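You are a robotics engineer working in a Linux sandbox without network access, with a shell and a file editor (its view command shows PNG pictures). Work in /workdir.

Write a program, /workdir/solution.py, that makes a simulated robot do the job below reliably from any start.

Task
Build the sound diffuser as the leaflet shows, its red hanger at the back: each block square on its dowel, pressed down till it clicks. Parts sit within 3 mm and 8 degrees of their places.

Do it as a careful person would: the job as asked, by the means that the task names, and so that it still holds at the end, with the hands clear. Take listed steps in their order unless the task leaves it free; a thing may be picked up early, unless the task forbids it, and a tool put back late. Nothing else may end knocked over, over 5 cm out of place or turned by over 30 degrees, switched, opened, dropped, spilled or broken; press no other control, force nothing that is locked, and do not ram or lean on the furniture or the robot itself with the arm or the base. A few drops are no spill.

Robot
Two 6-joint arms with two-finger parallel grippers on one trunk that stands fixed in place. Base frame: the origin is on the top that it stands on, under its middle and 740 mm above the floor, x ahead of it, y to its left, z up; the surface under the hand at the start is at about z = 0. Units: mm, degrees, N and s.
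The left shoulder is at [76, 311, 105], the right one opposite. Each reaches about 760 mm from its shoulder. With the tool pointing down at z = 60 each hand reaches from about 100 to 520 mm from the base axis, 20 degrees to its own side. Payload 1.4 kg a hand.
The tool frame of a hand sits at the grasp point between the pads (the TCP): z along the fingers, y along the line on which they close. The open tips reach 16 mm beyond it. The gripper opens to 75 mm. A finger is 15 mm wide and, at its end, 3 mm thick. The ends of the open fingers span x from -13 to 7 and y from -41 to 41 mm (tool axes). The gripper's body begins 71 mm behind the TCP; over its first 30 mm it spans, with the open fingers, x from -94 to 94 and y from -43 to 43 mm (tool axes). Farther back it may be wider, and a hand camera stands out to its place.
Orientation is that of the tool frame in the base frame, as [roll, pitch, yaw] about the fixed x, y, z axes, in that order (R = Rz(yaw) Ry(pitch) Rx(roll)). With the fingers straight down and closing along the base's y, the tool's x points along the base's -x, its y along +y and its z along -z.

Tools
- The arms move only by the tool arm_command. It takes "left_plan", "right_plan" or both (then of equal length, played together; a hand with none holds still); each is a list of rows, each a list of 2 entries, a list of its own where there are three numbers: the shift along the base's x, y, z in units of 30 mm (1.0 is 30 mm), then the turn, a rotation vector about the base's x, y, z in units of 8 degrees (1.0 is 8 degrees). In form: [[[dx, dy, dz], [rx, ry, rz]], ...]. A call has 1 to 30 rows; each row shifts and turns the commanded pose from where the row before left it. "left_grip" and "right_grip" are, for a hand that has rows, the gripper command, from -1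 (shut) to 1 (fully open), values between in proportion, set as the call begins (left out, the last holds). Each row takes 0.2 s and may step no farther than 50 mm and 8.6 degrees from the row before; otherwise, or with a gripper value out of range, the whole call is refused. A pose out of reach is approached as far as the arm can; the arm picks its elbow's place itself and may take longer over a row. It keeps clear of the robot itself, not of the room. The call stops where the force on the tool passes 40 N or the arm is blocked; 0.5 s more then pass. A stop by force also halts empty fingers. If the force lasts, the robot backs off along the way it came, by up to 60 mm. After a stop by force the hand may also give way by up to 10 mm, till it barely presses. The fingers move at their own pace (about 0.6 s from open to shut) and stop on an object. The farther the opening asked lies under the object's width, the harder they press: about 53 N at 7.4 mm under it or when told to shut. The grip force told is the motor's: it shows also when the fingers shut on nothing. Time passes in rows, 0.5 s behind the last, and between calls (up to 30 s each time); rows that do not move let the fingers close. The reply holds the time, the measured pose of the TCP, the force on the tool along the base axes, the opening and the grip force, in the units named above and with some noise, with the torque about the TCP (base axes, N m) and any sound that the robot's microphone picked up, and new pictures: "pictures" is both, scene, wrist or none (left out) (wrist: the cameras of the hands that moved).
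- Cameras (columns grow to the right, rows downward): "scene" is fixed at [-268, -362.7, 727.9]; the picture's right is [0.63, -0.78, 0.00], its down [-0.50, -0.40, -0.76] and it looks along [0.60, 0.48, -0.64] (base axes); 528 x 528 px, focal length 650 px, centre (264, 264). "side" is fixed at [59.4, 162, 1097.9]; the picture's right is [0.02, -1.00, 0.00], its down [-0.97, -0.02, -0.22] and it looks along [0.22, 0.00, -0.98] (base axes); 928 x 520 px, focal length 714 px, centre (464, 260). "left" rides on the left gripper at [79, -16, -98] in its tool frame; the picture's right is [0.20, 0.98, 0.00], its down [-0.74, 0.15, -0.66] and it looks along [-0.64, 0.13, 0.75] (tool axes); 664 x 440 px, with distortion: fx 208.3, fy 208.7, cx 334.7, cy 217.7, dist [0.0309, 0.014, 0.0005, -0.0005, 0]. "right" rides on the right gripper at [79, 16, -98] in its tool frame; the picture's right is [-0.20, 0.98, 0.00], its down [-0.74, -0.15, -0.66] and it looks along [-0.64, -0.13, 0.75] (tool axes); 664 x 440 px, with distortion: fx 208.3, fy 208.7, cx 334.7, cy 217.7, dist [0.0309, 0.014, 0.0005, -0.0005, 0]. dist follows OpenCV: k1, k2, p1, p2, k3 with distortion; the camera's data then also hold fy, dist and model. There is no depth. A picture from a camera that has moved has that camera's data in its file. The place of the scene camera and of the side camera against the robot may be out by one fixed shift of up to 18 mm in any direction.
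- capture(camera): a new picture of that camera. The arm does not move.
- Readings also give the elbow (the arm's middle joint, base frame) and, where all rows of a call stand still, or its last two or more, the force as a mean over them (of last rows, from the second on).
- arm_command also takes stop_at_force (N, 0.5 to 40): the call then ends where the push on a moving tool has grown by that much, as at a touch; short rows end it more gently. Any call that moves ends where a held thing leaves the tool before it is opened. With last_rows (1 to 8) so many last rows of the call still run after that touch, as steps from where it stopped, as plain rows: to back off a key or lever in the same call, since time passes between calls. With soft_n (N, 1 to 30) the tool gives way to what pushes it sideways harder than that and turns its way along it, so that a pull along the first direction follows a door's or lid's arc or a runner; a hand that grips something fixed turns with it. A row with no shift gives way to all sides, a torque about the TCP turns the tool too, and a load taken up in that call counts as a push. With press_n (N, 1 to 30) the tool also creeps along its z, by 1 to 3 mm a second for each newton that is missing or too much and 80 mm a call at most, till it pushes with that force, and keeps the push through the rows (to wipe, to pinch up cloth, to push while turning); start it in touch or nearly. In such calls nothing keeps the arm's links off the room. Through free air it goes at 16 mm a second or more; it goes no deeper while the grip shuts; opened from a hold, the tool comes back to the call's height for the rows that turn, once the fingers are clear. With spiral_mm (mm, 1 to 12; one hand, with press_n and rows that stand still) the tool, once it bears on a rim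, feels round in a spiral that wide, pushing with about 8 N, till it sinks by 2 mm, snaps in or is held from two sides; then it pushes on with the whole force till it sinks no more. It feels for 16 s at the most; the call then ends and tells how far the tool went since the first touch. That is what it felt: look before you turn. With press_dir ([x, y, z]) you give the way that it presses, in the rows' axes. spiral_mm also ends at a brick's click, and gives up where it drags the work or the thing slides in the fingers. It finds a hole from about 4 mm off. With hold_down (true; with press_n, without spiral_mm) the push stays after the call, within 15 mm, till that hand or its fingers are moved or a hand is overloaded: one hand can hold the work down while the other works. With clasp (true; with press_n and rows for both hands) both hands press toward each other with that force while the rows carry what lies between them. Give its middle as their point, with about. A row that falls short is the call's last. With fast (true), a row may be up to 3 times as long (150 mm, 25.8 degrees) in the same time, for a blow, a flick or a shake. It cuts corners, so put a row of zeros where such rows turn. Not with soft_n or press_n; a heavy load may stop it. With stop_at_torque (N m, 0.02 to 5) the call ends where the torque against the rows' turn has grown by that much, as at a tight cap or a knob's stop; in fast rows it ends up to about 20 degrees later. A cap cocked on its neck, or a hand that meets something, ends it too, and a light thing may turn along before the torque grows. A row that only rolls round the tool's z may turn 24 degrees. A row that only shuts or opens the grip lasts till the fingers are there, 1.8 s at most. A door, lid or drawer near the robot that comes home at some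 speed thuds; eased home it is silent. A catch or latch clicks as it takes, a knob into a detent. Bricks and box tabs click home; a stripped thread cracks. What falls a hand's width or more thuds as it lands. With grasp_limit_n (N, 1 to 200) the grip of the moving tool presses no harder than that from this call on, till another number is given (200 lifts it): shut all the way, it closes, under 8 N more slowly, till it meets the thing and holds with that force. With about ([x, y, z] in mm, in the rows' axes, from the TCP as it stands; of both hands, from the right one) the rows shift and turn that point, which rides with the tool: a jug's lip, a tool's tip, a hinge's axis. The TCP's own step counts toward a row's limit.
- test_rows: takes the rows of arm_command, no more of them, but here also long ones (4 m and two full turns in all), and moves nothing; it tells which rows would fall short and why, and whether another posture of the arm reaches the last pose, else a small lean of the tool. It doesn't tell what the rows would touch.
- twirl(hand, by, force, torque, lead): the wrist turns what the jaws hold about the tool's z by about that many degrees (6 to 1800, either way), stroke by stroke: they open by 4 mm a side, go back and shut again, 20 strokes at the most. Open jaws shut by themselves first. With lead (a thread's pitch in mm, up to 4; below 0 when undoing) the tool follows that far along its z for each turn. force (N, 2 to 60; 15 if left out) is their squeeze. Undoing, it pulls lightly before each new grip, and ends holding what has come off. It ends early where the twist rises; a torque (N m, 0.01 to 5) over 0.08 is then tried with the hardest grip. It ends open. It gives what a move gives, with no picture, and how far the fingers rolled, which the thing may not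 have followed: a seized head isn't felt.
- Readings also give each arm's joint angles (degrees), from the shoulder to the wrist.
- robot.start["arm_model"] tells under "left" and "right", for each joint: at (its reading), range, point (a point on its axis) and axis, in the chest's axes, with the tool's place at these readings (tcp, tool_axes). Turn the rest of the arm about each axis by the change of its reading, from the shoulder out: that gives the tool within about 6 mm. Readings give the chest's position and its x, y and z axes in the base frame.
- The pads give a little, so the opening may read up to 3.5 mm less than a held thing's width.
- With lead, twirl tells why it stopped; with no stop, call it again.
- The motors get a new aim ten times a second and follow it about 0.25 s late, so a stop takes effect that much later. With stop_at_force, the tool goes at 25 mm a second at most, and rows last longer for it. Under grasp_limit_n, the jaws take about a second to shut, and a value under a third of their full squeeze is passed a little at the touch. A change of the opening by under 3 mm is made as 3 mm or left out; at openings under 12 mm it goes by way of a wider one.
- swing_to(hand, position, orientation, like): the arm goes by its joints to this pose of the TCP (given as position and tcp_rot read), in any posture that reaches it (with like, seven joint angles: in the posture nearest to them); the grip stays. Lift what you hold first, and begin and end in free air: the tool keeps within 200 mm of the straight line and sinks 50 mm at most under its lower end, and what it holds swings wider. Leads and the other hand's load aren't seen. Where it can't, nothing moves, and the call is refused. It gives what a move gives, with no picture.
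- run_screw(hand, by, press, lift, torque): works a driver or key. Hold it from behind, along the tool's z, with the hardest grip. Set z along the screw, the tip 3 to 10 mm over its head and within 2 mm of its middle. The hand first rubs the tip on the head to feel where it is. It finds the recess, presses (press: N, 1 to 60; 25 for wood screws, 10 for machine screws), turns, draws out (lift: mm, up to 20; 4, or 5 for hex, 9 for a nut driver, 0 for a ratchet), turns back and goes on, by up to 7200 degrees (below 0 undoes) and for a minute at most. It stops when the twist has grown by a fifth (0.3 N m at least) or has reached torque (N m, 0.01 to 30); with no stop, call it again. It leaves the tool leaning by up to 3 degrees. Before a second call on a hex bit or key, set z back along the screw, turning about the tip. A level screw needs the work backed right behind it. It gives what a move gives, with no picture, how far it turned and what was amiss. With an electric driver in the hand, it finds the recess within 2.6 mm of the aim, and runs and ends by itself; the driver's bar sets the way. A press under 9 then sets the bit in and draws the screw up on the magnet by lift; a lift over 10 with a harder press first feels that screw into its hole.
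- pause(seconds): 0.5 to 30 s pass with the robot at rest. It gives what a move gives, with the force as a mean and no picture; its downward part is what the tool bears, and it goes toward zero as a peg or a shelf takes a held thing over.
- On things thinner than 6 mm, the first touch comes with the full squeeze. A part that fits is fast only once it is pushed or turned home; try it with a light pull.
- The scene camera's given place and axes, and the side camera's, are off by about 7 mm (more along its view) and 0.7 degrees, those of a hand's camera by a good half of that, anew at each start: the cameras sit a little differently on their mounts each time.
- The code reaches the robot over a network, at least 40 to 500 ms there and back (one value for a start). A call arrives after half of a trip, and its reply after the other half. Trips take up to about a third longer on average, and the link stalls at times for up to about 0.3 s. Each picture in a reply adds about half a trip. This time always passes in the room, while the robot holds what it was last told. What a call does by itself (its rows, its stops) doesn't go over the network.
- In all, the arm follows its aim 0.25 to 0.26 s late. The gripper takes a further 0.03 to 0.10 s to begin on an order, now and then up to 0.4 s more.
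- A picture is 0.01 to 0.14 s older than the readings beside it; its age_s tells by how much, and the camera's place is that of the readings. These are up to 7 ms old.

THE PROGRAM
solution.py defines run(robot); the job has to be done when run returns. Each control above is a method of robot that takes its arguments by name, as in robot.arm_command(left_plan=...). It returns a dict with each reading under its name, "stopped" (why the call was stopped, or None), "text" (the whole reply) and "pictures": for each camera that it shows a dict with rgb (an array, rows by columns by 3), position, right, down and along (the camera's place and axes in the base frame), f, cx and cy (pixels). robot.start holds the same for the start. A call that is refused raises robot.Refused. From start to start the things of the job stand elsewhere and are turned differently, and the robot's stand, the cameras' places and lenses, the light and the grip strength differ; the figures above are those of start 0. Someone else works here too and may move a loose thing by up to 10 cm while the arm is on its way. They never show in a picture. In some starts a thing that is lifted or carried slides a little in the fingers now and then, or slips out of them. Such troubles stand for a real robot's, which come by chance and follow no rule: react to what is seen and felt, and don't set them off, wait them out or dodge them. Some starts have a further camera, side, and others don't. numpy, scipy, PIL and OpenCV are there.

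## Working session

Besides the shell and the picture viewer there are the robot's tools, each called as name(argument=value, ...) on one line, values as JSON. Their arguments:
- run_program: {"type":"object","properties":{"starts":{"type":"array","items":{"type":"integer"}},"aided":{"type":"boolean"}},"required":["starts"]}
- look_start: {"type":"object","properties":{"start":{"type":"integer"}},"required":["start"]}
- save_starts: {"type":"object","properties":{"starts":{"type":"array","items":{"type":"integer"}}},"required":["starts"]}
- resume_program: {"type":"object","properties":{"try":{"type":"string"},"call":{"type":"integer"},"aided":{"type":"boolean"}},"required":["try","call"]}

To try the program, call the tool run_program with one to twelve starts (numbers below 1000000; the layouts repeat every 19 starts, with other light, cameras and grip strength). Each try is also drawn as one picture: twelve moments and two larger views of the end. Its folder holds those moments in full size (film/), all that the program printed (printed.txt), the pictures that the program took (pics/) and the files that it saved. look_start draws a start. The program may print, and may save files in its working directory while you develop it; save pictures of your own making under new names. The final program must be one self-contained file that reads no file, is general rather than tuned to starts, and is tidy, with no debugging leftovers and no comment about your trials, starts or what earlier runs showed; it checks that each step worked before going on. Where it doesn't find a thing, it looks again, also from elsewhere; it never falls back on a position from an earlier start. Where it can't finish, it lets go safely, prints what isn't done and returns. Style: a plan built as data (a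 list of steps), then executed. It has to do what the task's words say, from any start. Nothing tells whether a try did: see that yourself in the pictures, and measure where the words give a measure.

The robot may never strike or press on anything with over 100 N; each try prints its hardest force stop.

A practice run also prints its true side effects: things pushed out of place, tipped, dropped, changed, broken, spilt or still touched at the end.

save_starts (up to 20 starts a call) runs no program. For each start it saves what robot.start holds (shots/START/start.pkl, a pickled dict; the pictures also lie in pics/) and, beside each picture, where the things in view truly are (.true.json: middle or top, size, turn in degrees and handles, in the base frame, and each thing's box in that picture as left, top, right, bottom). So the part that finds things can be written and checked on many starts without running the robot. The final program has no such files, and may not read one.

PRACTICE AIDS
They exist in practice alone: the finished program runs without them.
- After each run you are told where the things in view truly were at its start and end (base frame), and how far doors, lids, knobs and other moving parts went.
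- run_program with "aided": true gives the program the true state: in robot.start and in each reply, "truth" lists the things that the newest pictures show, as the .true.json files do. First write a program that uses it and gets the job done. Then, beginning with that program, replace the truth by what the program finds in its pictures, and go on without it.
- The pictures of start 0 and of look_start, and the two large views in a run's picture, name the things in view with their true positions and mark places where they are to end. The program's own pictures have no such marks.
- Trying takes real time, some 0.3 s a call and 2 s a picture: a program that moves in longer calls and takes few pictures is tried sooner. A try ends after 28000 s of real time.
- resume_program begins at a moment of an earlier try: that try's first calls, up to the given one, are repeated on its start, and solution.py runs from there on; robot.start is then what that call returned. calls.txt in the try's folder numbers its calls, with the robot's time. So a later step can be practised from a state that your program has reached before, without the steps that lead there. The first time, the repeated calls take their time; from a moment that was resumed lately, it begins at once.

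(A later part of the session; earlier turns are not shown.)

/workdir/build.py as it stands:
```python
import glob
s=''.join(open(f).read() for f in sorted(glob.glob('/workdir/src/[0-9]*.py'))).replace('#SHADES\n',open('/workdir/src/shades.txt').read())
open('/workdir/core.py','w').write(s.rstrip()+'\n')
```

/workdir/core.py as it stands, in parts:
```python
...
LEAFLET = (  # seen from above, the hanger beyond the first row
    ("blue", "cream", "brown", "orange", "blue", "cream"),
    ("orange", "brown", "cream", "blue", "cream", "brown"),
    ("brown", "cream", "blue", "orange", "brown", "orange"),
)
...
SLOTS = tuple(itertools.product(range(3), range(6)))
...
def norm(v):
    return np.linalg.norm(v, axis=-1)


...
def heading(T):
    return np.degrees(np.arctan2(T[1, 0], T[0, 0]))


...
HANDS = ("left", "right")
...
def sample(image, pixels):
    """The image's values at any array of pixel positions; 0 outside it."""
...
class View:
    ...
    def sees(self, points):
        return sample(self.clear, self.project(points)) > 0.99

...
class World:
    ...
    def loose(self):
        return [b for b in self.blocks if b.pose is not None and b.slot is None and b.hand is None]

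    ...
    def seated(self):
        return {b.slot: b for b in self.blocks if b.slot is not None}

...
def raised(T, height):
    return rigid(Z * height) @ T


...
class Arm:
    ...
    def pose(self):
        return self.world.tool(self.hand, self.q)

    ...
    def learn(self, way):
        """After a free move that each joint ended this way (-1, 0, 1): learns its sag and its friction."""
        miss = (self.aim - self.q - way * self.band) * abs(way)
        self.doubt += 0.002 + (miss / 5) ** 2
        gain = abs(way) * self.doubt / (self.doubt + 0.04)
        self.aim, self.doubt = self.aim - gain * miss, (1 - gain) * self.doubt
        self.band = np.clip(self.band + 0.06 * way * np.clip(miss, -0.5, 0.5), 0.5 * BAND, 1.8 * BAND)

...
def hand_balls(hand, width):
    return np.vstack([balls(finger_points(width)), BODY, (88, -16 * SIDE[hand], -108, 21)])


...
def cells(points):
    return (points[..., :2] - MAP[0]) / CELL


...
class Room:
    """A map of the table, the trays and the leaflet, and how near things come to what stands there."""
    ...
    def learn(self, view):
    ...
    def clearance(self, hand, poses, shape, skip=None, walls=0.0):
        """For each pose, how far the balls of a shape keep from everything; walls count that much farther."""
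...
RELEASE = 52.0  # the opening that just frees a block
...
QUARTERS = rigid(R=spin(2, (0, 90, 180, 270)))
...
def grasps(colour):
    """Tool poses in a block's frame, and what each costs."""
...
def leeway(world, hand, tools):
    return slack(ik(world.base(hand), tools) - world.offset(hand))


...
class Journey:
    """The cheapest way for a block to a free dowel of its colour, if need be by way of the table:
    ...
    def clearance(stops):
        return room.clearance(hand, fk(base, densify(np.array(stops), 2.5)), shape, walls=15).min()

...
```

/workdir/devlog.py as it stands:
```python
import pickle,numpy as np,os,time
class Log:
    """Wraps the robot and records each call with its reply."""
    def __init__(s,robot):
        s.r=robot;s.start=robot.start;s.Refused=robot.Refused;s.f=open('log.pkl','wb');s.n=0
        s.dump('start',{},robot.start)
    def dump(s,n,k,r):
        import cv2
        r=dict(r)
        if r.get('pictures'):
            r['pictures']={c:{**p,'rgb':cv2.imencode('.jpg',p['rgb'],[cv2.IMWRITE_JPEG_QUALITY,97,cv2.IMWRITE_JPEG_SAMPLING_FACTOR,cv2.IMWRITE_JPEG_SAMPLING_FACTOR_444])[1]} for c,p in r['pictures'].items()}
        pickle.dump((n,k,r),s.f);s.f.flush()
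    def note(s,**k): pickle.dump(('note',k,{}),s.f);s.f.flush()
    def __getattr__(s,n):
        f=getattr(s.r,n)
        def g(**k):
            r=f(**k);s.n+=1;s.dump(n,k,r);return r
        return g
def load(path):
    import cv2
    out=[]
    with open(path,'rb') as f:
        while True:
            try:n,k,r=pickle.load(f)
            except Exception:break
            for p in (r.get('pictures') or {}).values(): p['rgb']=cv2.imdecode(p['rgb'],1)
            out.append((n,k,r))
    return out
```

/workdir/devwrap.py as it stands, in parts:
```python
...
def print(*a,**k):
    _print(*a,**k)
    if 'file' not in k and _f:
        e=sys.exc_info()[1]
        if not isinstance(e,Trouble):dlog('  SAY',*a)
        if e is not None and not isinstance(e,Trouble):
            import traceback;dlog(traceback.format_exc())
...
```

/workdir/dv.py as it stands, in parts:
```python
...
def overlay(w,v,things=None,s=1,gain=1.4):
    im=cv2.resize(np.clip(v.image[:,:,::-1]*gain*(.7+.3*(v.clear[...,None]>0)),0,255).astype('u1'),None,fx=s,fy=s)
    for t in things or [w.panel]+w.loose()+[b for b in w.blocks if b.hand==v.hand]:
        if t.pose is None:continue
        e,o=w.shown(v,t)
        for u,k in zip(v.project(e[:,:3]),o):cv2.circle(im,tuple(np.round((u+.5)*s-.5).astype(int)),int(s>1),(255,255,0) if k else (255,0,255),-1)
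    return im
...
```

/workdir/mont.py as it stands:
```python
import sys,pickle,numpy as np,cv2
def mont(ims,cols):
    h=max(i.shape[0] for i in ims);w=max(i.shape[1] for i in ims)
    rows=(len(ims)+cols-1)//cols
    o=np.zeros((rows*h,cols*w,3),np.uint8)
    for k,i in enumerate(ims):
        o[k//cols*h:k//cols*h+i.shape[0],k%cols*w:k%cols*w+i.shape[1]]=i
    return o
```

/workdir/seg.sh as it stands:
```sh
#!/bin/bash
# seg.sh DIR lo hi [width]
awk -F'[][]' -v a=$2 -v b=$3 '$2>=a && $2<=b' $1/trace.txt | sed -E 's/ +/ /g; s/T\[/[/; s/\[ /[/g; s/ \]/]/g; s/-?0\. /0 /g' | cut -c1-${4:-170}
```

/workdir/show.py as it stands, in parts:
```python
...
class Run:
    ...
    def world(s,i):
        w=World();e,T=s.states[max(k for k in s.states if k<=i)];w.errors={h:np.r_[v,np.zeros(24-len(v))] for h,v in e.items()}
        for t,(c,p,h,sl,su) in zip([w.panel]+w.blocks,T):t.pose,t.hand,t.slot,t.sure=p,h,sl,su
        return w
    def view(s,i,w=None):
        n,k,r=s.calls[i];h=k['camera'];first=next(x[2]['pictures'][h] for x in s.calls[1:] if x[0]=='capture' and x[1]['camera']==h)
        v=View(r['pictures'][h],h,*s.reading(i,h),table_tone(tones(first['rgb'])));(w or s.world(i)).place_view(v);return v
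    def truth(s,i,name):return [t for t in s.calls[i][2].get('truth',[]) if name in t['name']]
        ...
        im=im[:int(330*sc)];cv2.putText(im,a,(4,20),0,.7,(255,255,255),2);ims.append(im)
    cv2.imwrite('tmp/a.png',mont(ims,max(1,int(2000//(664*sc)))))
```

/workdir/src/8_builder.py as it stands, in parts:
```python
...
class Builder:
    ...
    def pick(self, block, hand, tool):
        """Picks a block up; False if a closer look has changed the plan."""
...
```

```bash
cd /workdir && export OMP_NUM_THREADS=1 && cat > t64.py <<'EOF'
from show import *
ims=[]
for d,col,pt in (('023_start1','brown',(432,292,20)),('023_start3','blue',(313,127,78)),('023_start10','brown',(525,-137,20)),('023_start12','brown',(165,213,20))):
    R=Run('runs/'+d);ks=sorted(R.states);last=ks[-1];w=R.world(last)
    print(d,'panel',w.panel.pose[:3,3],heading(w.panel.pose),'true',R.truth(len(R.calls)-1,'panel')[:1] and R.truth(len(R.calls)-1,'panel')[0]['centre'])
    for b in w.blocks:
        if b.slot is None and b.colour==col:print('  ',b.colour,None if b.pose is None else (b.pose[:3,3],b.pose[:3,2].round(2).tolist()),b.sure)
    best=[]
    for k in ks[-45:]:
        T=[t for t in R.truth(k,col) if norm(np.array(t['centre'])-pt)<8]
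        if not T or R.calls[k][0]!='capture':continue
        v=R.view(k)
        if v.sees(np.array([pt],float))[0]:best.append((norm(v.pose[:3,3]-pt),k,T[0]))
    best.sort(key=lambda x:x[0]);print('   true',best[0][2])
    for _,k,_ in best[:2]:
        w=R.world(k);v=R.view(k,w);im=overlay(w,v,gain=1.5)[:330];cv2.putText(im,f'{d} {k}',(4,20),0,.6,(255,255,255),2);ims.append(im)
cv2.imwrite('tmp/a.png',mont(ims,2))
EOF
python3 t64.py
```

```text
023_start1 panel [328.7 210.1   0.2] -89.96042638866467 true [345.0, 210.0, 14.0]
   brown (array([11.2, -0.1, 38.4]), [-0.34, 0.0, -0.94]) 6.0
   brown (array([429.9, 291. ,  19.8]), [-0.05, -1.0, -0.0]) 2.0630799717021953
   true {'name': 'brown diffuser block', 'centre': [432.0, 292.0, 20.0], 'size': [40.0, 40.0, 90.0], 'yaw': 88.0, 'tilt': 90, 'foot_top_z': [0.0, 40.0]}
023_start3 panel [330.  191.2   0.2] -90.72536991262784 true [346.0, 194.0, 14.0]
   blue (array([309.7, 123.7,  78.1]), [-0.95, 0.31, -0.08]) 3.209686360780048
   true {'name': 'blue diffuser block', 'centre': [313.0, 127.0, 78.0], 'size': [40.0, 40.0, 70.0], 'yaw': -97.0, 'tilt': 95, 'foot_top_z': [49.0, 107.0]}
023_start10 panel [223.6 105.6   0.2] -63.52923867923364 true [239.0, 113.0, 14.0]
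   brown (array([ 523.7, -140.5,   19.9]), [0.41, -0.91, 0.0]) 6.0
   brown (array([11.1,  0.1, 33.8]), [-0.34, -0.0, -0.94]) 6.0
   true {'name': 'brown diffuser block', 'centre': [525.0, -137.0, 20.0], 'size': [40.0, 40.0, 90.0], 'yaw': 114.0, 'tilt': 90, 'foot_top_z': [0.0, 40.0]}
023_start12 panel [330.7 156.1   0.2] -90.05249267465658 true [343.0, 155.0, 14.0]
   brown (array([431.7, 621.9,  19.5]), [1.0, -0.05, 0.01]) 4.835048153376176
   brown None 0.0
   true {'name': 'brown diffuser block', 'centre': [165.0, 213.0, 20.0], 'size': [40.0, 40.0, 90.0], 'yaw': -133.0, 'tilt': 90, 'foot_top_z': [0.0, 40.0]}
```

View /workdir/tmp/a.png

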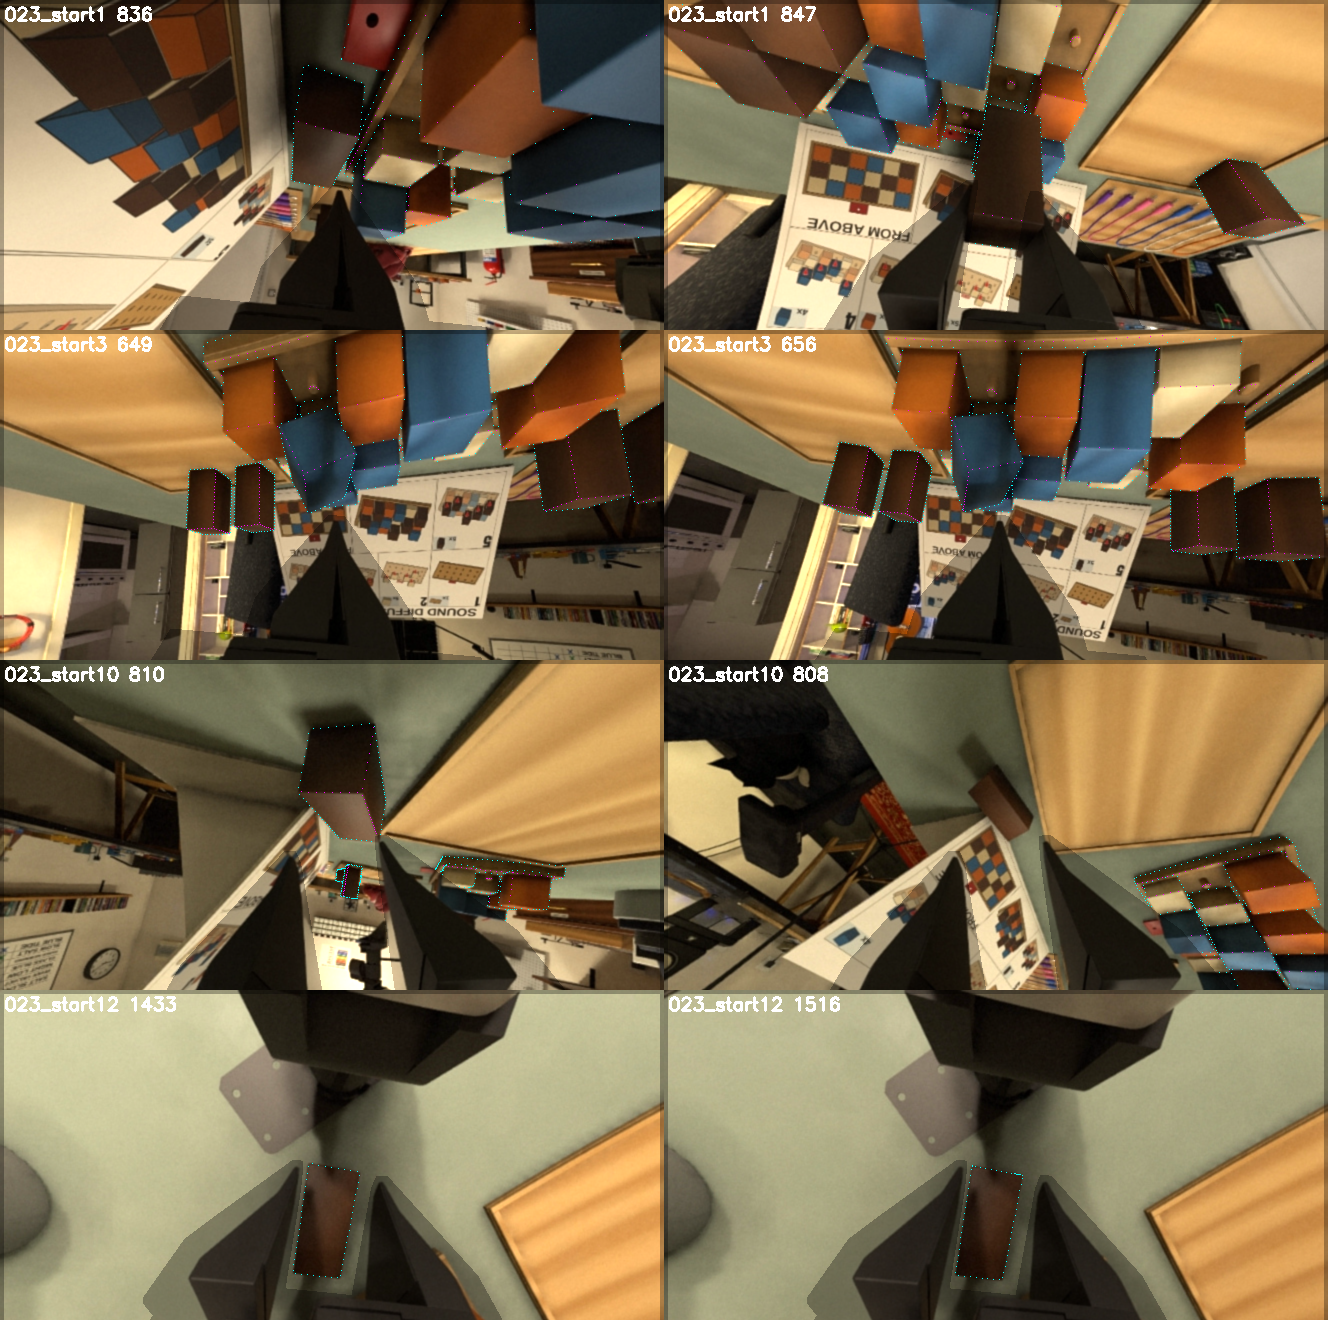

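```bash
cd /workdir && export OMP_NUM_THREADS=1 && cat > stuck.py <<'EOF'
from show import *
def rebuild(d,at=None,n=60):
    R=Run('runs/'+d);ks=[k for k in sorted(R.states) if at is None or k<=at];w=R.world(ks[-1]);room=Room(w)
    caps=[i for i,c in enumerate(R.calls) if c[0]=='capture' and (at is None or i<=at)]
    for k in caps[:16]:room.learn(R.view(k,R.world(ks[0])))
    later=[k for k in ks if k in caps]
    for k in later[::max(1,len(later)//n)]:room.learn(R.view(k))
    for b in w.blocks:
        if b.hand:b.hand=None;b.pose=None;b.slot=next(s for s in SLOTS if s not in w.seated() and LEAFLET[s[0]][s[1]]==b.colour)
    return R,w,room
if __name__=='__main__':
    out={}
    for d,at in (('023_start1',None),('023_start3',None),('023_start10',None),('023_start12',1433)):
        R,w,room=rebuild(d,at);out[d]=room
    pickle.dump(out,open('tmp/stuck.pkl','wb'))
EOF
python3 stuck.py && cat > t65.py <<'EOF'
from dv import *
S=pickle.load(open('tmp/stuck.pkl','rb'))
for d,room in S.items():
    w=room.world
    b=[b for b in w.loose() if b.colour==('blue' if d=='023_start3' else 'brown') and b.pose[1,3]<500][0]
    holds,hc=grasps(b.colour);print(d,b.pose[:3,3],b.pose[2,:3].round(2).tolist(),'leaflet',sample(room.to_leaflet,cells(b.pose[None,:3,3])))
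    for hand in HANDS:
        T=((b.pose@QUARTERS)[:,None]@holds[None]).reshape(-1,4,4);ok=(T[:,2,2]<-.3)&(abs(T[:,2,1])<.75);T=T[ok]
        sp=np.minimum(leeway(w,hand,T)-3,leeway(w,hand,raised(T,30))-1.5);T2=T[sp>0]
        c=room.clearance(hand,T2,hand_balls(hand,RELEASE),b) if len(T2) else np.array([-99])
        c2=room.clearance(hand,T2,hand_balls(hand,46),b,walls=30) if len(T2) else np.array([-99])
        print('  ',hand,len(T),'reach',len(T2),'best spare',sp.max().round(1),'clear',np.sort(c)[-3:],'narrow/no walls',np.sort(c2)[-3:])
    J=Journey(room,b,b.pose[:3,3]);print('   pick',J.pick()[:2])
EOF
python3 t65.py
```

```text
023_start1 [429.9 291.   19.8] [-1.0, -0.0, -0.0] leaflet [32.1]
   left 422 reach 336 best spare 23.3 clear [-3.2 -3.2 -3.1] narrow/no walls [3.2 3.3 4.3]
   right 422 reach 17 best spare 44.0 clear [-19.3 -18.6 -16.5] narrow/no walls [-17.7 -17.7 -14.7]
   pick (np.float64(inf), 'left')
023_start3 [309.7 123.7  78.1] [-0.91, 0.41, -0.08] leaflet [196.4]
   left 464 reach 135 best spare 46.3 clear [-2.5 -2.3 -2.2] narrow/no walls [-0.6 -0.4 -0. ]
   right 464 reach 0 best spare -102.0 clear [-99] narrow/no walls [-99]
   pick (np.float64(inf), 'left')
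023_start10 [ 523.7 -140.5   19.9] [-1.0, 0.0, 0.0] leaflet [6.4]
   left 422 reach 39 best spare 57.4 clear [-6.1 -4.8 -4.8] narrow/no walls [4.8 4.9 6.3]
   right 422 reach 39 best spare 4.9 clear [-12. -12. -12.] narrow/no walls [17.4 17.4 17.4]
   pick (np.float64(inf), 'left')
023_start12 [165.6 214.4  19.6] [-1.0, 0.01, -0.01] leaflet [352.4]
   left 422 reach 141 best spare 29.5 clear [0.8 1.1 1.3] narrow/no walls [5.4 6.1 6.3]
   right 422 reach 149 best spare 30.9 clear [-5.7 -5.6 -3.7] narrow/no walls [5.4 6.2 6.2]
   pick (np.float64(inf), 'left')
```

```bash
cd /workdir && ./seg.sh runs/023_start12 1478 1524 210 | grep -v "look\|regain\|search\|find" | head -30; ./seg.sh runs/023_start12 1266 1278 200
```

```text
[1481] pick brown#11_[166.3 214.5 19.8]s0.0 left [144.3 235.1 31.4]t-30y-43
[1487] !! TROUBLE the fingers met something on their way down
[1487] recover
[1498] pick brown#11_[166.2 214.6 19.1]s0.0 left [144.3 235.3 30.6]t-30y-43
[1504] cmd pick F [-0.3 0.7 0.5] w 51.7 stopped in row 4 (left hand): the arm was blocked (forearm on something outside); the commanded pose is now the measured one
[1504] !! TROUBLE the left arm was stopped: stopped in row 4 (left hand): the arm was blocked (forearm on something outside); the commanded pose is now the measured one
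[1504] recover
[1512] pick brown#11_[165.5 214.2 19.7]s0.0 left [143.5 234.8 31.4]t-30y-43
[1518] !! TROUBLE the fingers met something on their way down
[1518] recover
[1523] !! TROUBLE there is no clear way
[1524] SAY calls 1524 cpu 334 seated 16 home 16 heading -90.1
[1266] pick brown#11_[325.5 482.8 26.]s6.0 left [303.8 504.8 37.6]t-30y135
[1268] look left wood:23/0.91[0 -0.3 0 0 0 0.] brown:52/1.00[-2.8 6.9 0.2 0 0 -0.9] brown:55/0.07[0.3 -0.4 0 0 0 -0.] GONE brown#2_[431.3 621.8 19.5]s4.8
[1274] put_down brown#11(hand)[21.1 0 25.8]s6.0 [184. 148. 45.]t-180y180
[1276] cmd travel F [0.2 0 0.8] w 0.0 stopped in row 27 (left hand): the held thing left the tool; the commanded pose is now the measured one
[1276] !! TROUBLE a block has slipped out of the left hand
[1276] recover
[1278] regain
[1278] search ([184.6 151. 0.]) <9> 3
```

View /workdir/runs/023_start12/film.png

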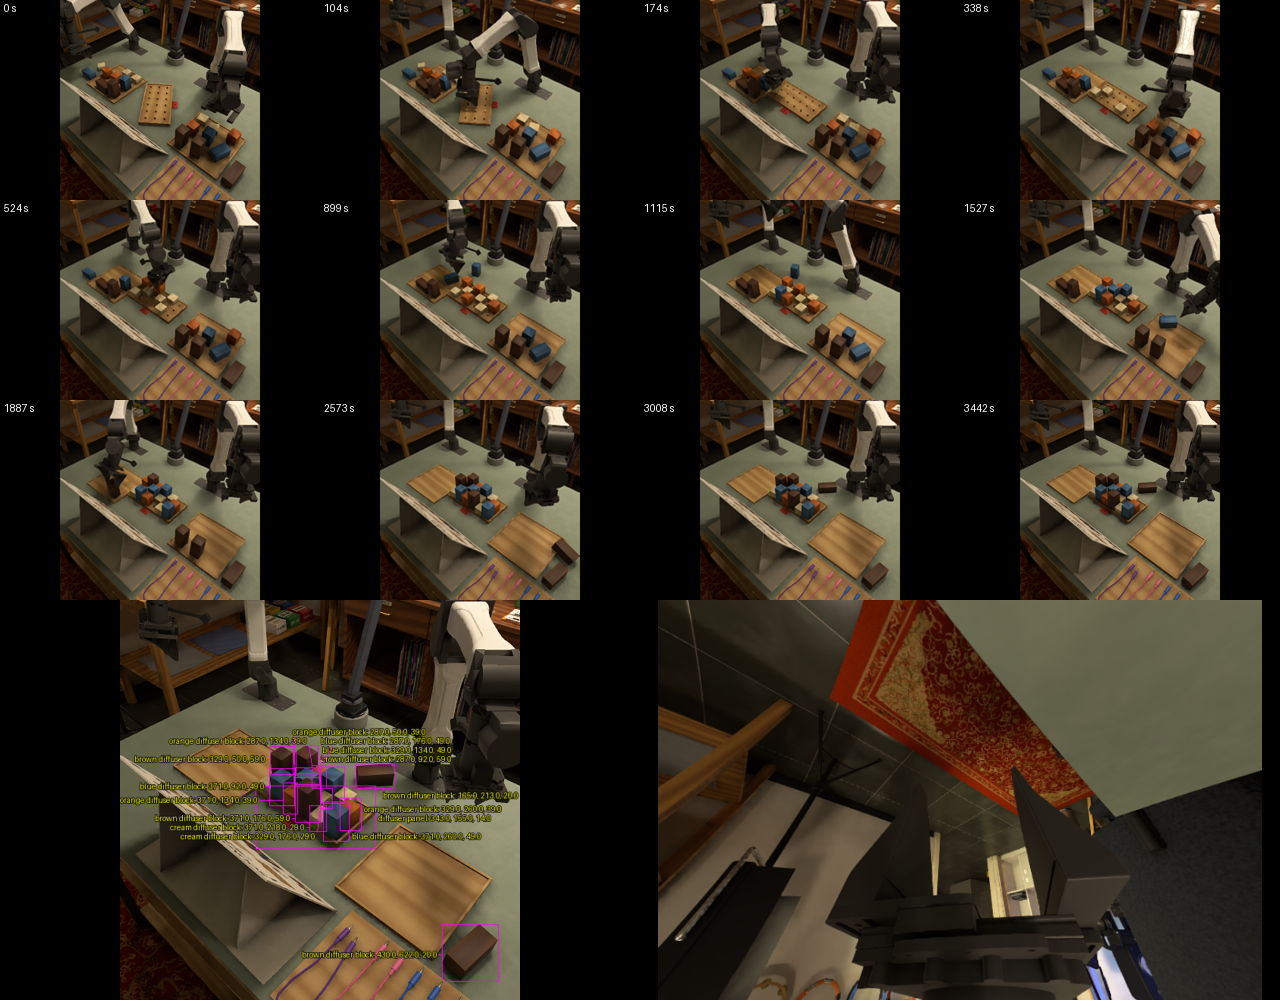

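```bash
cd /workdir; ls; wc -l src/*.py; cat tmp/dev.json; cat src/8_builder.py
```

```text
__pycache__
base.py
brief.sh
build.py
core.py
crops.py
dev.sh
devlog.py
devrun.py
devwrap.py
dv.py
exp_spiral.py
fitall.py
fr.py
inhand.py
jumps.py
kin.py
mkworld.py
mont.py
moved.py
odd.sh
pics
replay.py
runs
seg.sh
shades.py
shots
show.py
sim.py
solution.py
src
start0
stuck.py
sv.py
t1.py
t10.py
t11.py
t12.py
t13.py
t14.py
t15.py
t16.py
t17.py
t18.py
t19.py
t2.py
t20.py
t21.py
t22.py
t23.py
t24.py
t25.py
t26.py
t27.py
t28.py
t29.py
t3.py
t30.py
t31.py
t32.py
t33.py
t34.py
t35.py
t36.py
t37.py
t38.py
t39.py
t4.py
t40.py
t41.py
t42.py
t43.py
t44.py
t45.py
t46.py
t47.py
t48.py
t49.py
t5.py
t50.py
t51.py
t52.py
t53.py
t54.py
t55.py
t6.py
t60.py
t61.py
t62.py
t63.py
t64.py
t65.py
t7.py
t8.py
t9.py
tmp
truth.py
vis0.py
zoom.py
   187 src/1_geometry.py
   332 src/2_pictures.py
   413 src/3_world.py
   180 src/4_blocks.py
   205 src/5_arm.py
   114 src/6_room.py
   214 src/7_plan.py
   527 src/8_builder.py
  2172 total
{"drop":0.3,"from":0.3,"seed":2,"colours":["blue","brown"]}


# -------------------------------------------------------------------------------------- the job

SURVEY = {  # where each hand's camera looks first, and with what yaw
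    "left": (((350, 570), 40), ((280, 470), 0), ((400, 450), 0), ((380, 440), -60), ((370, 380), 70),
             ((290, 260), 10), ((300, 170), -60), ((300, 110), -10)),
    "right": (((370, -320), -30), ((290, -200), 0), ((400, -160), 0), ((380, -180), -65), ((380, -100), 70),
              ((290, -50), 0), ((300, 60), 60), ((290, 100), 15)),
}
PUSHES = (11, 17, 23, 29, 34, 39, 44)  # N, tried in turn until a block clicks
FOOT_SEEN_OFF = np.array([-1.2, 0.0])  # the hand's camera sees a held block's foot this far off, in the tool's axes
FEELERS = ((0, 0), (0, 0), (2, 0), (0, 0), (-2, 0), (0, 2), (0, 0), (0, -2), (3, 0), (0, 0), (-3, 0))  # after each miss


def foot(block):
    """The mouth of a held block's hole, in the tool's frame."""
    return apply(block.pose, -Z * HEIGHT[block.colour] / 2)


class Builder:
    def __init__(self, robot):
        self.robot, self.world = robot, World()
        self.room = Room(self.world)
        self.arms = {hand: Arm(robot, self.world, hand) for hand in HANDS}
        self.strokes = 0  # how often the panel has been taken hold of
        self.attempt = None  # the hand and the tool pose that the present move is for

    # Moving

    def check(self, arm, done):
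        if self.dropped(arm):
            raise Trouble(f"a block has slipped out of the {arm.hand} hand")
        if not done:
            raise Trouble(f"the {arm.hand} arm was stopped: {arm.stop}")

    def dropped(self, arm):
        return self.world.held(arm.hand) and arm.width < WIDTH - 8

    def shape(self, hand, width=0):
        block, balls = self.world.held(hand), hand_balls(hand, max(width, self.arms[hand].width))
        return np.vstack([balls, block_balls(block.colour, block.pose)]) if block else balls

    def travel(self, arm, goal, width=None):
        """Takes an arm to these joint angles by a clear way; if it is stopped, it goes back the way it came."""
        margin = 33 if self.world.held(arm.hand) else 25
        stops = route(self.room, arm.hand, arm.joints, goal, self.shape(arm.hand, width or 0), margin)
        way, arm.parked = densify(np.vstack([arm.joints, stops])), False
        done = arm.follow(stops, width=width)
        if not done and not self.dropped(arm):
            stop = arm.stop
            arm.follow(way[norm(way - arm.joints).argmin()::-1], 20)
            arm.stop = stop
        self.check(arm, done)

    def hover(self, arm, tool, height, width=None):
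        self.attempt = arm.hand, tool
        self.travel(arm, lifted(self.world.base(arm.hand), arm.solve(tool), tool[2, 3] + height), width)

    def rise(self, arm, height):
        self.check(arm, arm.lift(height))

    def park(self, arm):
        if not arm.parked:
            side = SIDE[arm.hand]
            self.travel(arm, arm.solve(tool_pose((250, 475 * side, 175), 35 * side, 10)))
            arm.parked = True

    def use(self, hand):
        """This hand's arm, with the other out of its way."""
        for other in self.arms.values():
            if other.hand != hand:
                self.park(other)
        return self.arms[hand]

    def opening(self, hand, tool, block):
        """As wide an opening as the things around a block allow."""
        widths = (64.0, 58.0, RELEASE)
        clear = [self.room.clearance(hand, tool[None], hand_balls(hand, width), block)[0] for width in widths]
        return next(width for width, c in zip(widths, clear) if c >= min(8, clear[-1] - 0.5))

    # Looking

    def look(self, arm, subject=None, sought=()):
        """Takes a picture and learns from it; things that have gone from their places count as lost."""
        world, view = self.world, arm.look()
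        world.loosen(world.panel, [0.3, 0.3, 0, 0, 0, 0.1])
        for thing in world.observe(view, sought):
            if thing is world.panel:
                count, share = world.agreement(view, thing)
                if thing is subject or (count > 40 and share < 0.2):
                    world.lose(thing, thing.pose[:3, 3])
            elif not thing.hand and (thing is subject or thing.alarms < 2) and world.colour_seen(view, thing) < 0.4:
                thing.alarms += 1
                world.lose(thing, thing.pose[:3, 3])
        for block in world.seated().values() if world.panel.pose is not None else ():
            block.checked = block.checked or world.colour_seen(view, block) > 0.4
        self.room.learn(view)
        return view

    def look_closely(self, arm, subject=None, sought=()):
        """A look on which the next move relies."""
        view = self.look(arm, subject, sought)
        if self.world.lost():
            raise Trouble("something isn't where it was")
        return view

    def look_at(self, target, yaws, worth=None, heights=np.arange(150, 221, 10), hands=HANDS):
        """Looks at a point from the best clear place that a hand reaches; None if there is none."""
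        options = []
        for hand in hands:
            tools, cost = viewpoints(hand, target, yaws, heights)
            if len(tools):
                cost = cost + 25 * (self.arms[hand].parked + self.room.setbacks(hand, tools))
                cost -= worth(tools @ self.world.mount(hand)) if worth else 0
                order = np.argsort(cost)[:400]
                clear = self.room.clearance(hand, tools[order], self.shape(hand), walls=10) > 28
                options += [(cost[i], hand, tools[i]) for i in order[clear][:1]]
        if not options:
            return None
        _, hand, tool = min(options, key=lambda option: option[0])
        self.hover(self.use(hand), tool, 0)
        return self.look(self.arms[hand])

    def find(self, views):
        """Finds what is missing in these views."""
        world = self.world
        if world.panel.pose is None and not world.find_panel(views):
            return
        if detect_blocks(self.room, views):
            for view in sorted(views, key=lambda v: norm(v.pose[:2, 3] - world.panel.pose[:2, 3])):
                world.absorb(view, [world.panel] + world.near(view))
            for view, block in itertools.product(views, world.loose()):
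                world.read_hole(view, block)
            for block, slot in itertools.product(world.loose(), SLOTS):
                if world.on_dowel(block, slot):
                    block.slot, block.pose, block.home = slot, None, False

    def search(self, targets, yaws, batch):
        """Looks at targets from several sides until nothing is missing."""
        views = []
        for i, (yaw, target) in enumerate(itertools.product(yaws, targets), 1):
            views += filter(None, [self.look_at(np.r_[target[:2], 10], yaw + np.array((-15, 0, 15)))])
            if views and i % batch == 0:
                self.find(views[-8:])
                if self.world.panel.pose is not None and not self.world.missing():
                    return

    def search_all(self):
        self.search([(x, y) for y in range(640, -400, -170) for x in (220, 400)], (25, -35), 7)

    def regain(self):
        """Finds again what has been lost, first near where it was."""
        for thing in self.world.lost():
            if thing.pose is None:
                self.search([thing.last], (0, -70, 70, -35, 35, -105, 105, 15, -15), 3)
        if self.world.lost():
            self.search_all()
        if self.world.panel.pose is None:
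            raise Trouble("the panel is nowhere to be seen")
        for thing in [self.world.panel] + self.world.blocks:
            thing.last = None

    def peek(self, block):
        """Looks at the ends of a lying block to learn where its hole is."""
        for yaws in (np.arange(-120, 121, 30), np.arange(-105, 106, 30)):
            if block.pose is None or block.sure >= 2 or block.pose[2, 2] > 0.7:
                return
            boxes = self.room.obstacles(block)
            faces = end_faces(block.pose, block.colour)
            self.look_at(block.pose[:3, 3], yaws,
                         lambda eyes: 30 * np.max([hole_size(eyes[:, :3, 3], face, boxes) for face in faces], 0),
                         np.arange(60, 181, 30))

    # Handling a block

    def pick(self, block, hand, tool):
        """Picks a block up; False if a closer look has changed the plan."""
        world, arm = self.world, self.use(hand)
        hold = inv(block.pose) @ tool
        self.hover(arm, tool, 50, self.opening(hand, tool, block))
        world.loosen(block, [1, 1, 0, 0, 0, 1])
        view = self.look_closely(arm, block, [block])
        if world.agreement(view, block)[1] < 0.9:
            review(world, view, block)
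        count, share = world.agreement(view, block)
        if count >= 10 and share < (0.45 if block.colour == "cream" else 0.65) and block.alarms < 2:
            block.alarms += 1
            world.lose(block, block.pose[:3, 3])
            raise Trouble(f"the {block.colour} block doesn't rest as it seemed to")
        change, tool = gap(tool, block.pose @ hold), block.pose @ hold
        if (norm(change) > 12 or leeway(world, hand, tool) < 1.5
                or self.room.clearance(hand, tool[None], hand_balls(hand, RELEASE), block)[0] < 0):
            return False
        self.check(arm, arm.settle(raised(tool, 30), PAD, 1) and arm.glide(tool, 12, free=False))
        if arm.pose[2, 3] - tool[2, 3] > 7:
            world.lose(block, block.pose[:3, 3])
            raise Trouble("the fingers met something on their way down")
        self.check(arm, arm.settle(tool, PAD, 1))
        arm.grip(0)
        if abs(arm.width - WIDTH + 1) > 3:
            arm.grip(max(arm.width + 10, RELEASE))
            world.lose(block, block.pose[:3, 3])
            raise Trouble(f"the fingers didn't close on the {block.colour} block")
        held, tilted = squared(inv(arm.pose) @ block.pose, Y), abs(block.pose[2, :3]).max() < 0.99
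        held[1, 3], block.origin = 0, block.pose
        world.reset(block, held, [0.8, 0.3, 0.8, 0.3, 0.4, 0.3])
        block.hand, block.askew, block.alarms = hand, tilted, 0
        self.rise(arm, 30)
        return True

    def tool_for(self, block, place, lift, push=0):
        """The best pose of the tool that has the block, as it is held, at this place."""
        cost, tools = hold_costs(self.room, block.hand, block, place[None], inv(block.pose)[None], lift, push)
        if np.isinf(cost[0, 0]):
            raise Trouble("the block's place is out of reach as it is held")
        return tools[0, 0]

    def release(self, arm, block):
        arm.relax()
        arm.grip(self.opening(arm.hand, arm.pose, block))
        block.hand = None

    def put_down(self, block, place):
        """Sets a block on the table; False if a closer look has changed the plan."""
        world, arm = self.world, self.use(block.hand)
        self.hover(arm, self.tool_for(block, place, 30), 40)
        before = block.pose
        self.look_closely(arm)
        if norm(gap(before, block.pose)) > 12:
            return False
        tool = min(place @ QUARTERS @ inv(block.pose), key=lambda T: norm(gap(T, arm.pose)))
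        rough = 7 * block.askew
        self.check(arm, arm.settle(raised(tool, 14 + rough), PAD, 1) and arm.glide(raised(tool, -4 - rough), 6, free=False))
        if arm.pose[2, 3] - tool[2, 3] > 14:
            raise Trouble("something is in the way on the table")
        pose = squared(arm.pose @ block.pose, Z)
        pose[2, 3] = place[2, 3]
        self.release(arm, block)
        world.reset(block, pose, [2.5 + rough, 2.5 + rough, 0.4, 0.3, 0.3, 3])
        self.rise(arm, 45)
        return True

    def over_seat(self, block, slot, height):
        """The tool's pose with the block, as it is held, this far over its seat."""
        tools = raised(self.world.panel.pose @ self.world.seat(slot) @ QUARTERS @ inv(block.pose), height)
        return min(tools, key=lambda T: norm(gap(T, self.arms[block.hand].pose)))

    def off_seat(self, block, slot):
        """Where the held block's foot is from its seat, in the panel's axes."""
        pose = inv(self.world.panel.pose) @ self.arms[block.hand].pose
        return apply(pose, foot(block)) - slot_place(slot) - Z * FLOOR

    def still_fits(self, block, slot, entry):
        """Whether the block can go to its seat from here."""
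        arm, tools = self.arms[block.hand], np.array([self.over_seat(block, slot, h) for h in (0, entry + 12)])
        return (not block.askew and norm(gap(tools[1], arm.pose)) < 40 and leeway(self.world, arm.hand, tools).min() > 1
                and self.room.clearance(arm.hand, tools[:1], hand_balls(arm.hand, RELEASE))[0] > 0)

    def insert(self, block, slot):
        """Sets a block on its dowel and pushes it home; False if that has to be tried anew."""
        world, arm = self.world, self.use(block.hand)
        entry = entry_height(world, slot)
        self.hover(arm, self.tool_for(block, world.panel.pose @ world.seat(slot), entry + 20, USUAL_PUSH), entry + 28)
        self.look_closely(arm, world.panel)
        while self.still_fits(block, slot, entry):
            self.check(arm, arm.settle(self.over_seat(block, slot, entry + 10), foot(block), 1))
            self.look_closely(arm, world.panel)
            if not self.still_fits(block, slot, entry):
                break
            if self.lower(arm, block, slot):
                self.push(arm, foot(block), PUSHES[:5])
                if not arm.clicked:
                    self.check(arm, True)
                self.release(arm, block)
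                block.slot, block.pose, block.home = slot, None, arm.clicked
                world.loosen(world.panel, [1, 1, 0, 0, 0, 0.4])
                self.rise(arm, 45)
                return True
            block.misses += 1
            block.askew = block.misses % 3 == 0
            arm.relax()
            self.rise(arm, max(entry + 12 - self.off_seat(block, slot)[2], 5))
        self.rise(arm, 20)
        return False

    def lower(self, arm, block, slot):
        """Lowers the block past its neighbours onto the dowel; False if it comes to rest on an edge."""
        def over(gate):
            return not arm.clicked and self.off_seat(block, slot)[2] > gate[2] - 3

        def sink(place):
            done = arm.glide(rigid(panel[:3, :3] @ place) @ self.over_seat(block, slot, 0), 7, free=False)
            self.check(arm, done or arm.clicked)
            off = self.off_seat(block, slot) - place
            return arm.clicked or (norm(off[:2]) < 6 and off[2] < 6)

        panel, arm.clicked = self.world.panel.pose, False
        hand_axes = squared(inv(panel) @ arm.pose, Z)[:3, :2]
        aside = hand_axes @ (FOOT_SEEN_OFF + FEELERS[block.misses % len(FEELERS)]) * (1, 1, 0)
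        for gate in gates(self.world, slot) + aside:
            if over(gate) and not sink(gate + 4.5 * Z):
                return False
            if over(gate):
                self.check(arm, arm.thread(foot(block), apply(panel, slot_place(slot) + Z * FLOOR + gate)))
            if over(gate) and not sink(gate - 9 * Z):
                arm.feel_round()
                self.check(arm, True)
            if over(gate):
                return False
        return arm.clicked or sink(-2 * Z)

    def push(self, arm, point, forces):
        """Pushes down ever harder, as far as the arm can, until there is a click or nothing bears against the push."""
        level = apply(arm.pose, point)[2]
        while forces and not arm.clicked and not arm.reaches(arm.pressing(forces[-1] + 3, point)):
            forces = forces[:-1]
        for force in forces:
            if arm.clicked or not arm.command([arm.pressing(force, point)], rest=3) or apply(arm.pose, point)[2] < level - 12:
                break

    def press_home(self, block):
        """Presses a block that sits on its dowel with the shut fingertips, until it clicks."""
        world, tip = self.world, np.array([3.0, 0, 16])
        holds = tool_pose(Z * HEIGHT[block.colour] / 2, 0, np.array([10, 20, 30])) @ rigid(-tip)

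        def best(hand):
            cost, tools = hold_costs(self.room, hand, None, (world.panel.pose @ world.seat(block.slot))[None],
                                     raised(holds, 6), 30, PUSHES[-2])
            return cost.min(), hand, raised(tools[0, cost.argmin()], -6)

        cost, hand, tool = min(map(best, HANDS), key=lambda option: option[0])
        if np.isinf(cost):
            raise Trouble("a block that hasn't clicked is out of reach")
        arm, on_panel = self.use(hand), inv(world.panel.pose) @ tool
        self.hover(arm, tool, 45, 0)
        self.look_closely(arm, world.panel)
        tool, arm.clicked = world.panel.pose @ on_panel, False
        self.check(arm, arm.settle(raised(tool, 18), tip) and arm.glide(raised(tool, -3), 6, free=False))
        seated = abs(arm.pose[2, 3] - tool[2, 3]) < 7
        if seated:
            self.push(arm, tip, PUSHES)
            seated = arm.clicked or arm.pose[2, 3] > tool[2, 3] - 9
        arm.relax()
        block.home = seated
        if not seated:
            world.lose(block, tool[:3, 3])
            raise Trouble(f"the {block.colour} block isn't on its dowel")
        if not arm.clicked:
            print(f"The {block.colour} block at {block.slot} took the full push without a click.")
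        self.rise(arm, 40)

    def recover(self):
        """After trouble: notes what has left the fingers and lifts the hands clear."""
        self.room.failures += filter(None, [self.attempt])
        self.attempt = None
        for arm in self.arms.values():
            if not arm.parked:
                arm.relax()
                block = self.world.held(arm.hand)
                if self.dropped(arm):
                    self.world.lose(block, (arm.pose @ block.pose)[:3, 3])
                if self.room.clearance(arm.hand, arm.pose[None], self.shape(arm.hand), walls=999)[0] < 25:
                    arm.lift(70)

    # The steps of the plan; each tells whether it is done

    def survey(self):
        world, views = self.world, {hand: [] for hand in HANDS}
        for arm in self.arms.values():
            arm.glide(tool_pose(arm.pose[:3, 3] + 45 * Z, 0, 8), width=OPEN)
        for hand, arm in self.arms.items():
            for target, yaw in SURVEY[hand]:
                tools, cost = viewpoints(hand, np.r_[target, 0], [yaw])
                arm.follow([arm.solve(tools[cost.argmin()])])
                views[hand].append(arm.look())
            world.learn_mount(views[hand])
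            if world.panel.pose is not None or world.find_panel(views[hand]):
                world.calibrate(views[hand])
                for view in views[hand]:
                    world.place_view(view)
                    self.room.learn(view)
            self.park(arm)
        views = views["left"] + views["right"]
        for view in views:
            world.place_view(view)
        self.find(views)
        if world.panel.pose is None or world.missing():
            self.search_all()
        return world.panel.pose is not None

    def turn_panel(self):
        world, panel = self.world, self.world.panel
        left = gap(panel.pose, panel_path(self.room)[-1])
        if norm(left[3:]) < 3 and (norm(left[:3]) < 20 or self.strokes >= 3):
            return True
        hand, tools = panel_stroke(self.room)
        arm = self.use(hand)
        self.hover(arm, tools[0], 50, 66)
        self.look_closely(arm, panel)
        same, closer = panel_stroke(self.room)
        if same != hand or norm(gap(tools[0], closer[0])) > 25:
            return False
        self.check(arm, arm.settle(raised(closer[0], 22), PAD, 1) and arm.settle(closer[0], PAD))
        arm.grip(0)
        self.strokes += 1
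        hold, gripped = inv(arm.pose) @ panel.pose, abs(arm.width - PITCH - 2 * DOWEL_RADIUS) < 3
        if gripped:
            try:
                self.check(arm, arm.glide(raised(closer[0], 12), 6, free=False)
                           and arm.follow(arm.solve(raised(closer, 12)), 14, free=False) and arm.glide(closer[-1], 5, free=False))
            finally:
                moved = arm.pose @ hold
                world.reset(panel, rigid(moved[:3, 3] * (1, 1, 0) + Z * panel.pose[2, 3], spin(2, heading(moved))),
                            [4, 4, 0.2, 0.05, 0.05, 5])
                arm.grip(66)
        else:
            arm.grip(66)
        self.rise(arm, 110)
        self.look_closely(arm, panel, [panel])
        return False

    def set_blocks(self, colour):
        world = self.world
        blocks = [b for b in world.blocks if b.colour == colour]
        for block in world.blocks:
            if block.hand:
                block.askew |= block.colour != colour
                self.bring(Journey(self.room, block, self.arms[block.hand].pose[:3, 3]))
                return False
        for block in blocks:
            if block.slot is not None and not block.home:
                self.press_home(block)
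        if all(block.slot is not None for block in blocks):
            return True
        wanted = sorted((b for b in world.loose() if b.colour == colour), key=lambda b: b.pose[1, 3])
        in_the_way = [b for b in world.loose() if b.colour != colour and any(norm((b.pose - w.pose)[:3, 3]) < 100 for w in wanted)]
        for block in wanted + in_the_way:
            self.peek(block)
            if world.lost():
                return False
            journey = Journey(self.room, block, block.pose[:3, 3])
            cost, hand, tool = journey.pick()
            if np.isfinite(cost):
                if self.pick(block, hand, tool) and block in wanted:
                    self.bring(journey)
                return False
        if any(block.colour == colour for block in world.missing()):
            self.search_all()
        raise Trouble(f"no {colour} block can be picked up")

    def bring(self, journey):
        slot, place = journey.destination()
        if slot is None:
            self.put_down(journey.block, place)
        else:
            self.insert(journey.block, slot)

    def inspect(self):
        world = self.world
        for yaw in (-30, 30):
            self.look_at(world.panel.pose[:3, 3] + 40 * Z, [yaw - 15, yaw, yaw + 15], heights=np.arange(170, 251, 10))
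            if world.lost():
                return False
        unseen = [slot for slot, block in world.seated().items() if not block.checked]
        if unseen:
            raise Trouble(f"no picture shows the blocks at {unseen} in place")
        if abs(wrap(heading(world.panel.pose) - HEADING)) > 8:
            raise Trouble("the panel has been turned")
        return True

    def finish(self):
        """Sets down what the hands still hold and takes them clear."""
        for thing in self.world.lost():
            thing.last = None
        for arm in self.arms.values():
            block = self.world.held(arm.hand)
            if block and self.world.panel.pose is None:
                self.put_down(block, block.origin)
            elif block:
                block.askew = True
                self.bring(Journey(self.room, block, arm.pose[:3, 3]))
            if block:
                return False
        for arm in self.arms.values():
            self.park(arm)
        return True

    def carry_out(self, step, *args, patience=72):
        """Works at a step until it is done; False if troubles keep it from getting on."""
        progress, effort, troubled, told = len(self.world.seated()), 0, False, None
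        while effort < patience:
            try:
                if troubled:
                    troubled = False
                    self.recover()
                if self.world.lost() and step is not Builder.finish:
                    self.regain()
                if step(self, *args):
                    return True
                effort += 1
            except (Trouble, self.robot.Refused, ValueError, TypeError, np.linalg.LinAlgError) as trouble:
                if str(trouble) != told:
                    print(f"Trying again: {trouble}.")
                effort, troubled, told = effort + 4, True, str(trouble)
            if len(self.world.seated()) > progress:
                progress, effort, told = len(self.world.seated()), 0, None
        return False


PLAN = (
    ("finding the panel and the blocks", Builder.survey),
    ("turning the hanger to the back", Builder.turn_panel),
    *((f"setting the {colour} blocks", Builder.set_blocks, colour) for colour in ("cream", "orange", "blue", "brown")),
    ("looking the work over", Builder.inspect),
)


def run(robot):
    builder = Builder(robot)
    for number, (_, step, *args) in enumerate(PLAN):
        if not builder.carry_out(step, *args):
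            print("Not done:", "; ".join(name for name, *_ in PLAN[number:]))
            break
    else:
        print("The diffuser is built.")
    builder.carry_out(Builder.finish)
```

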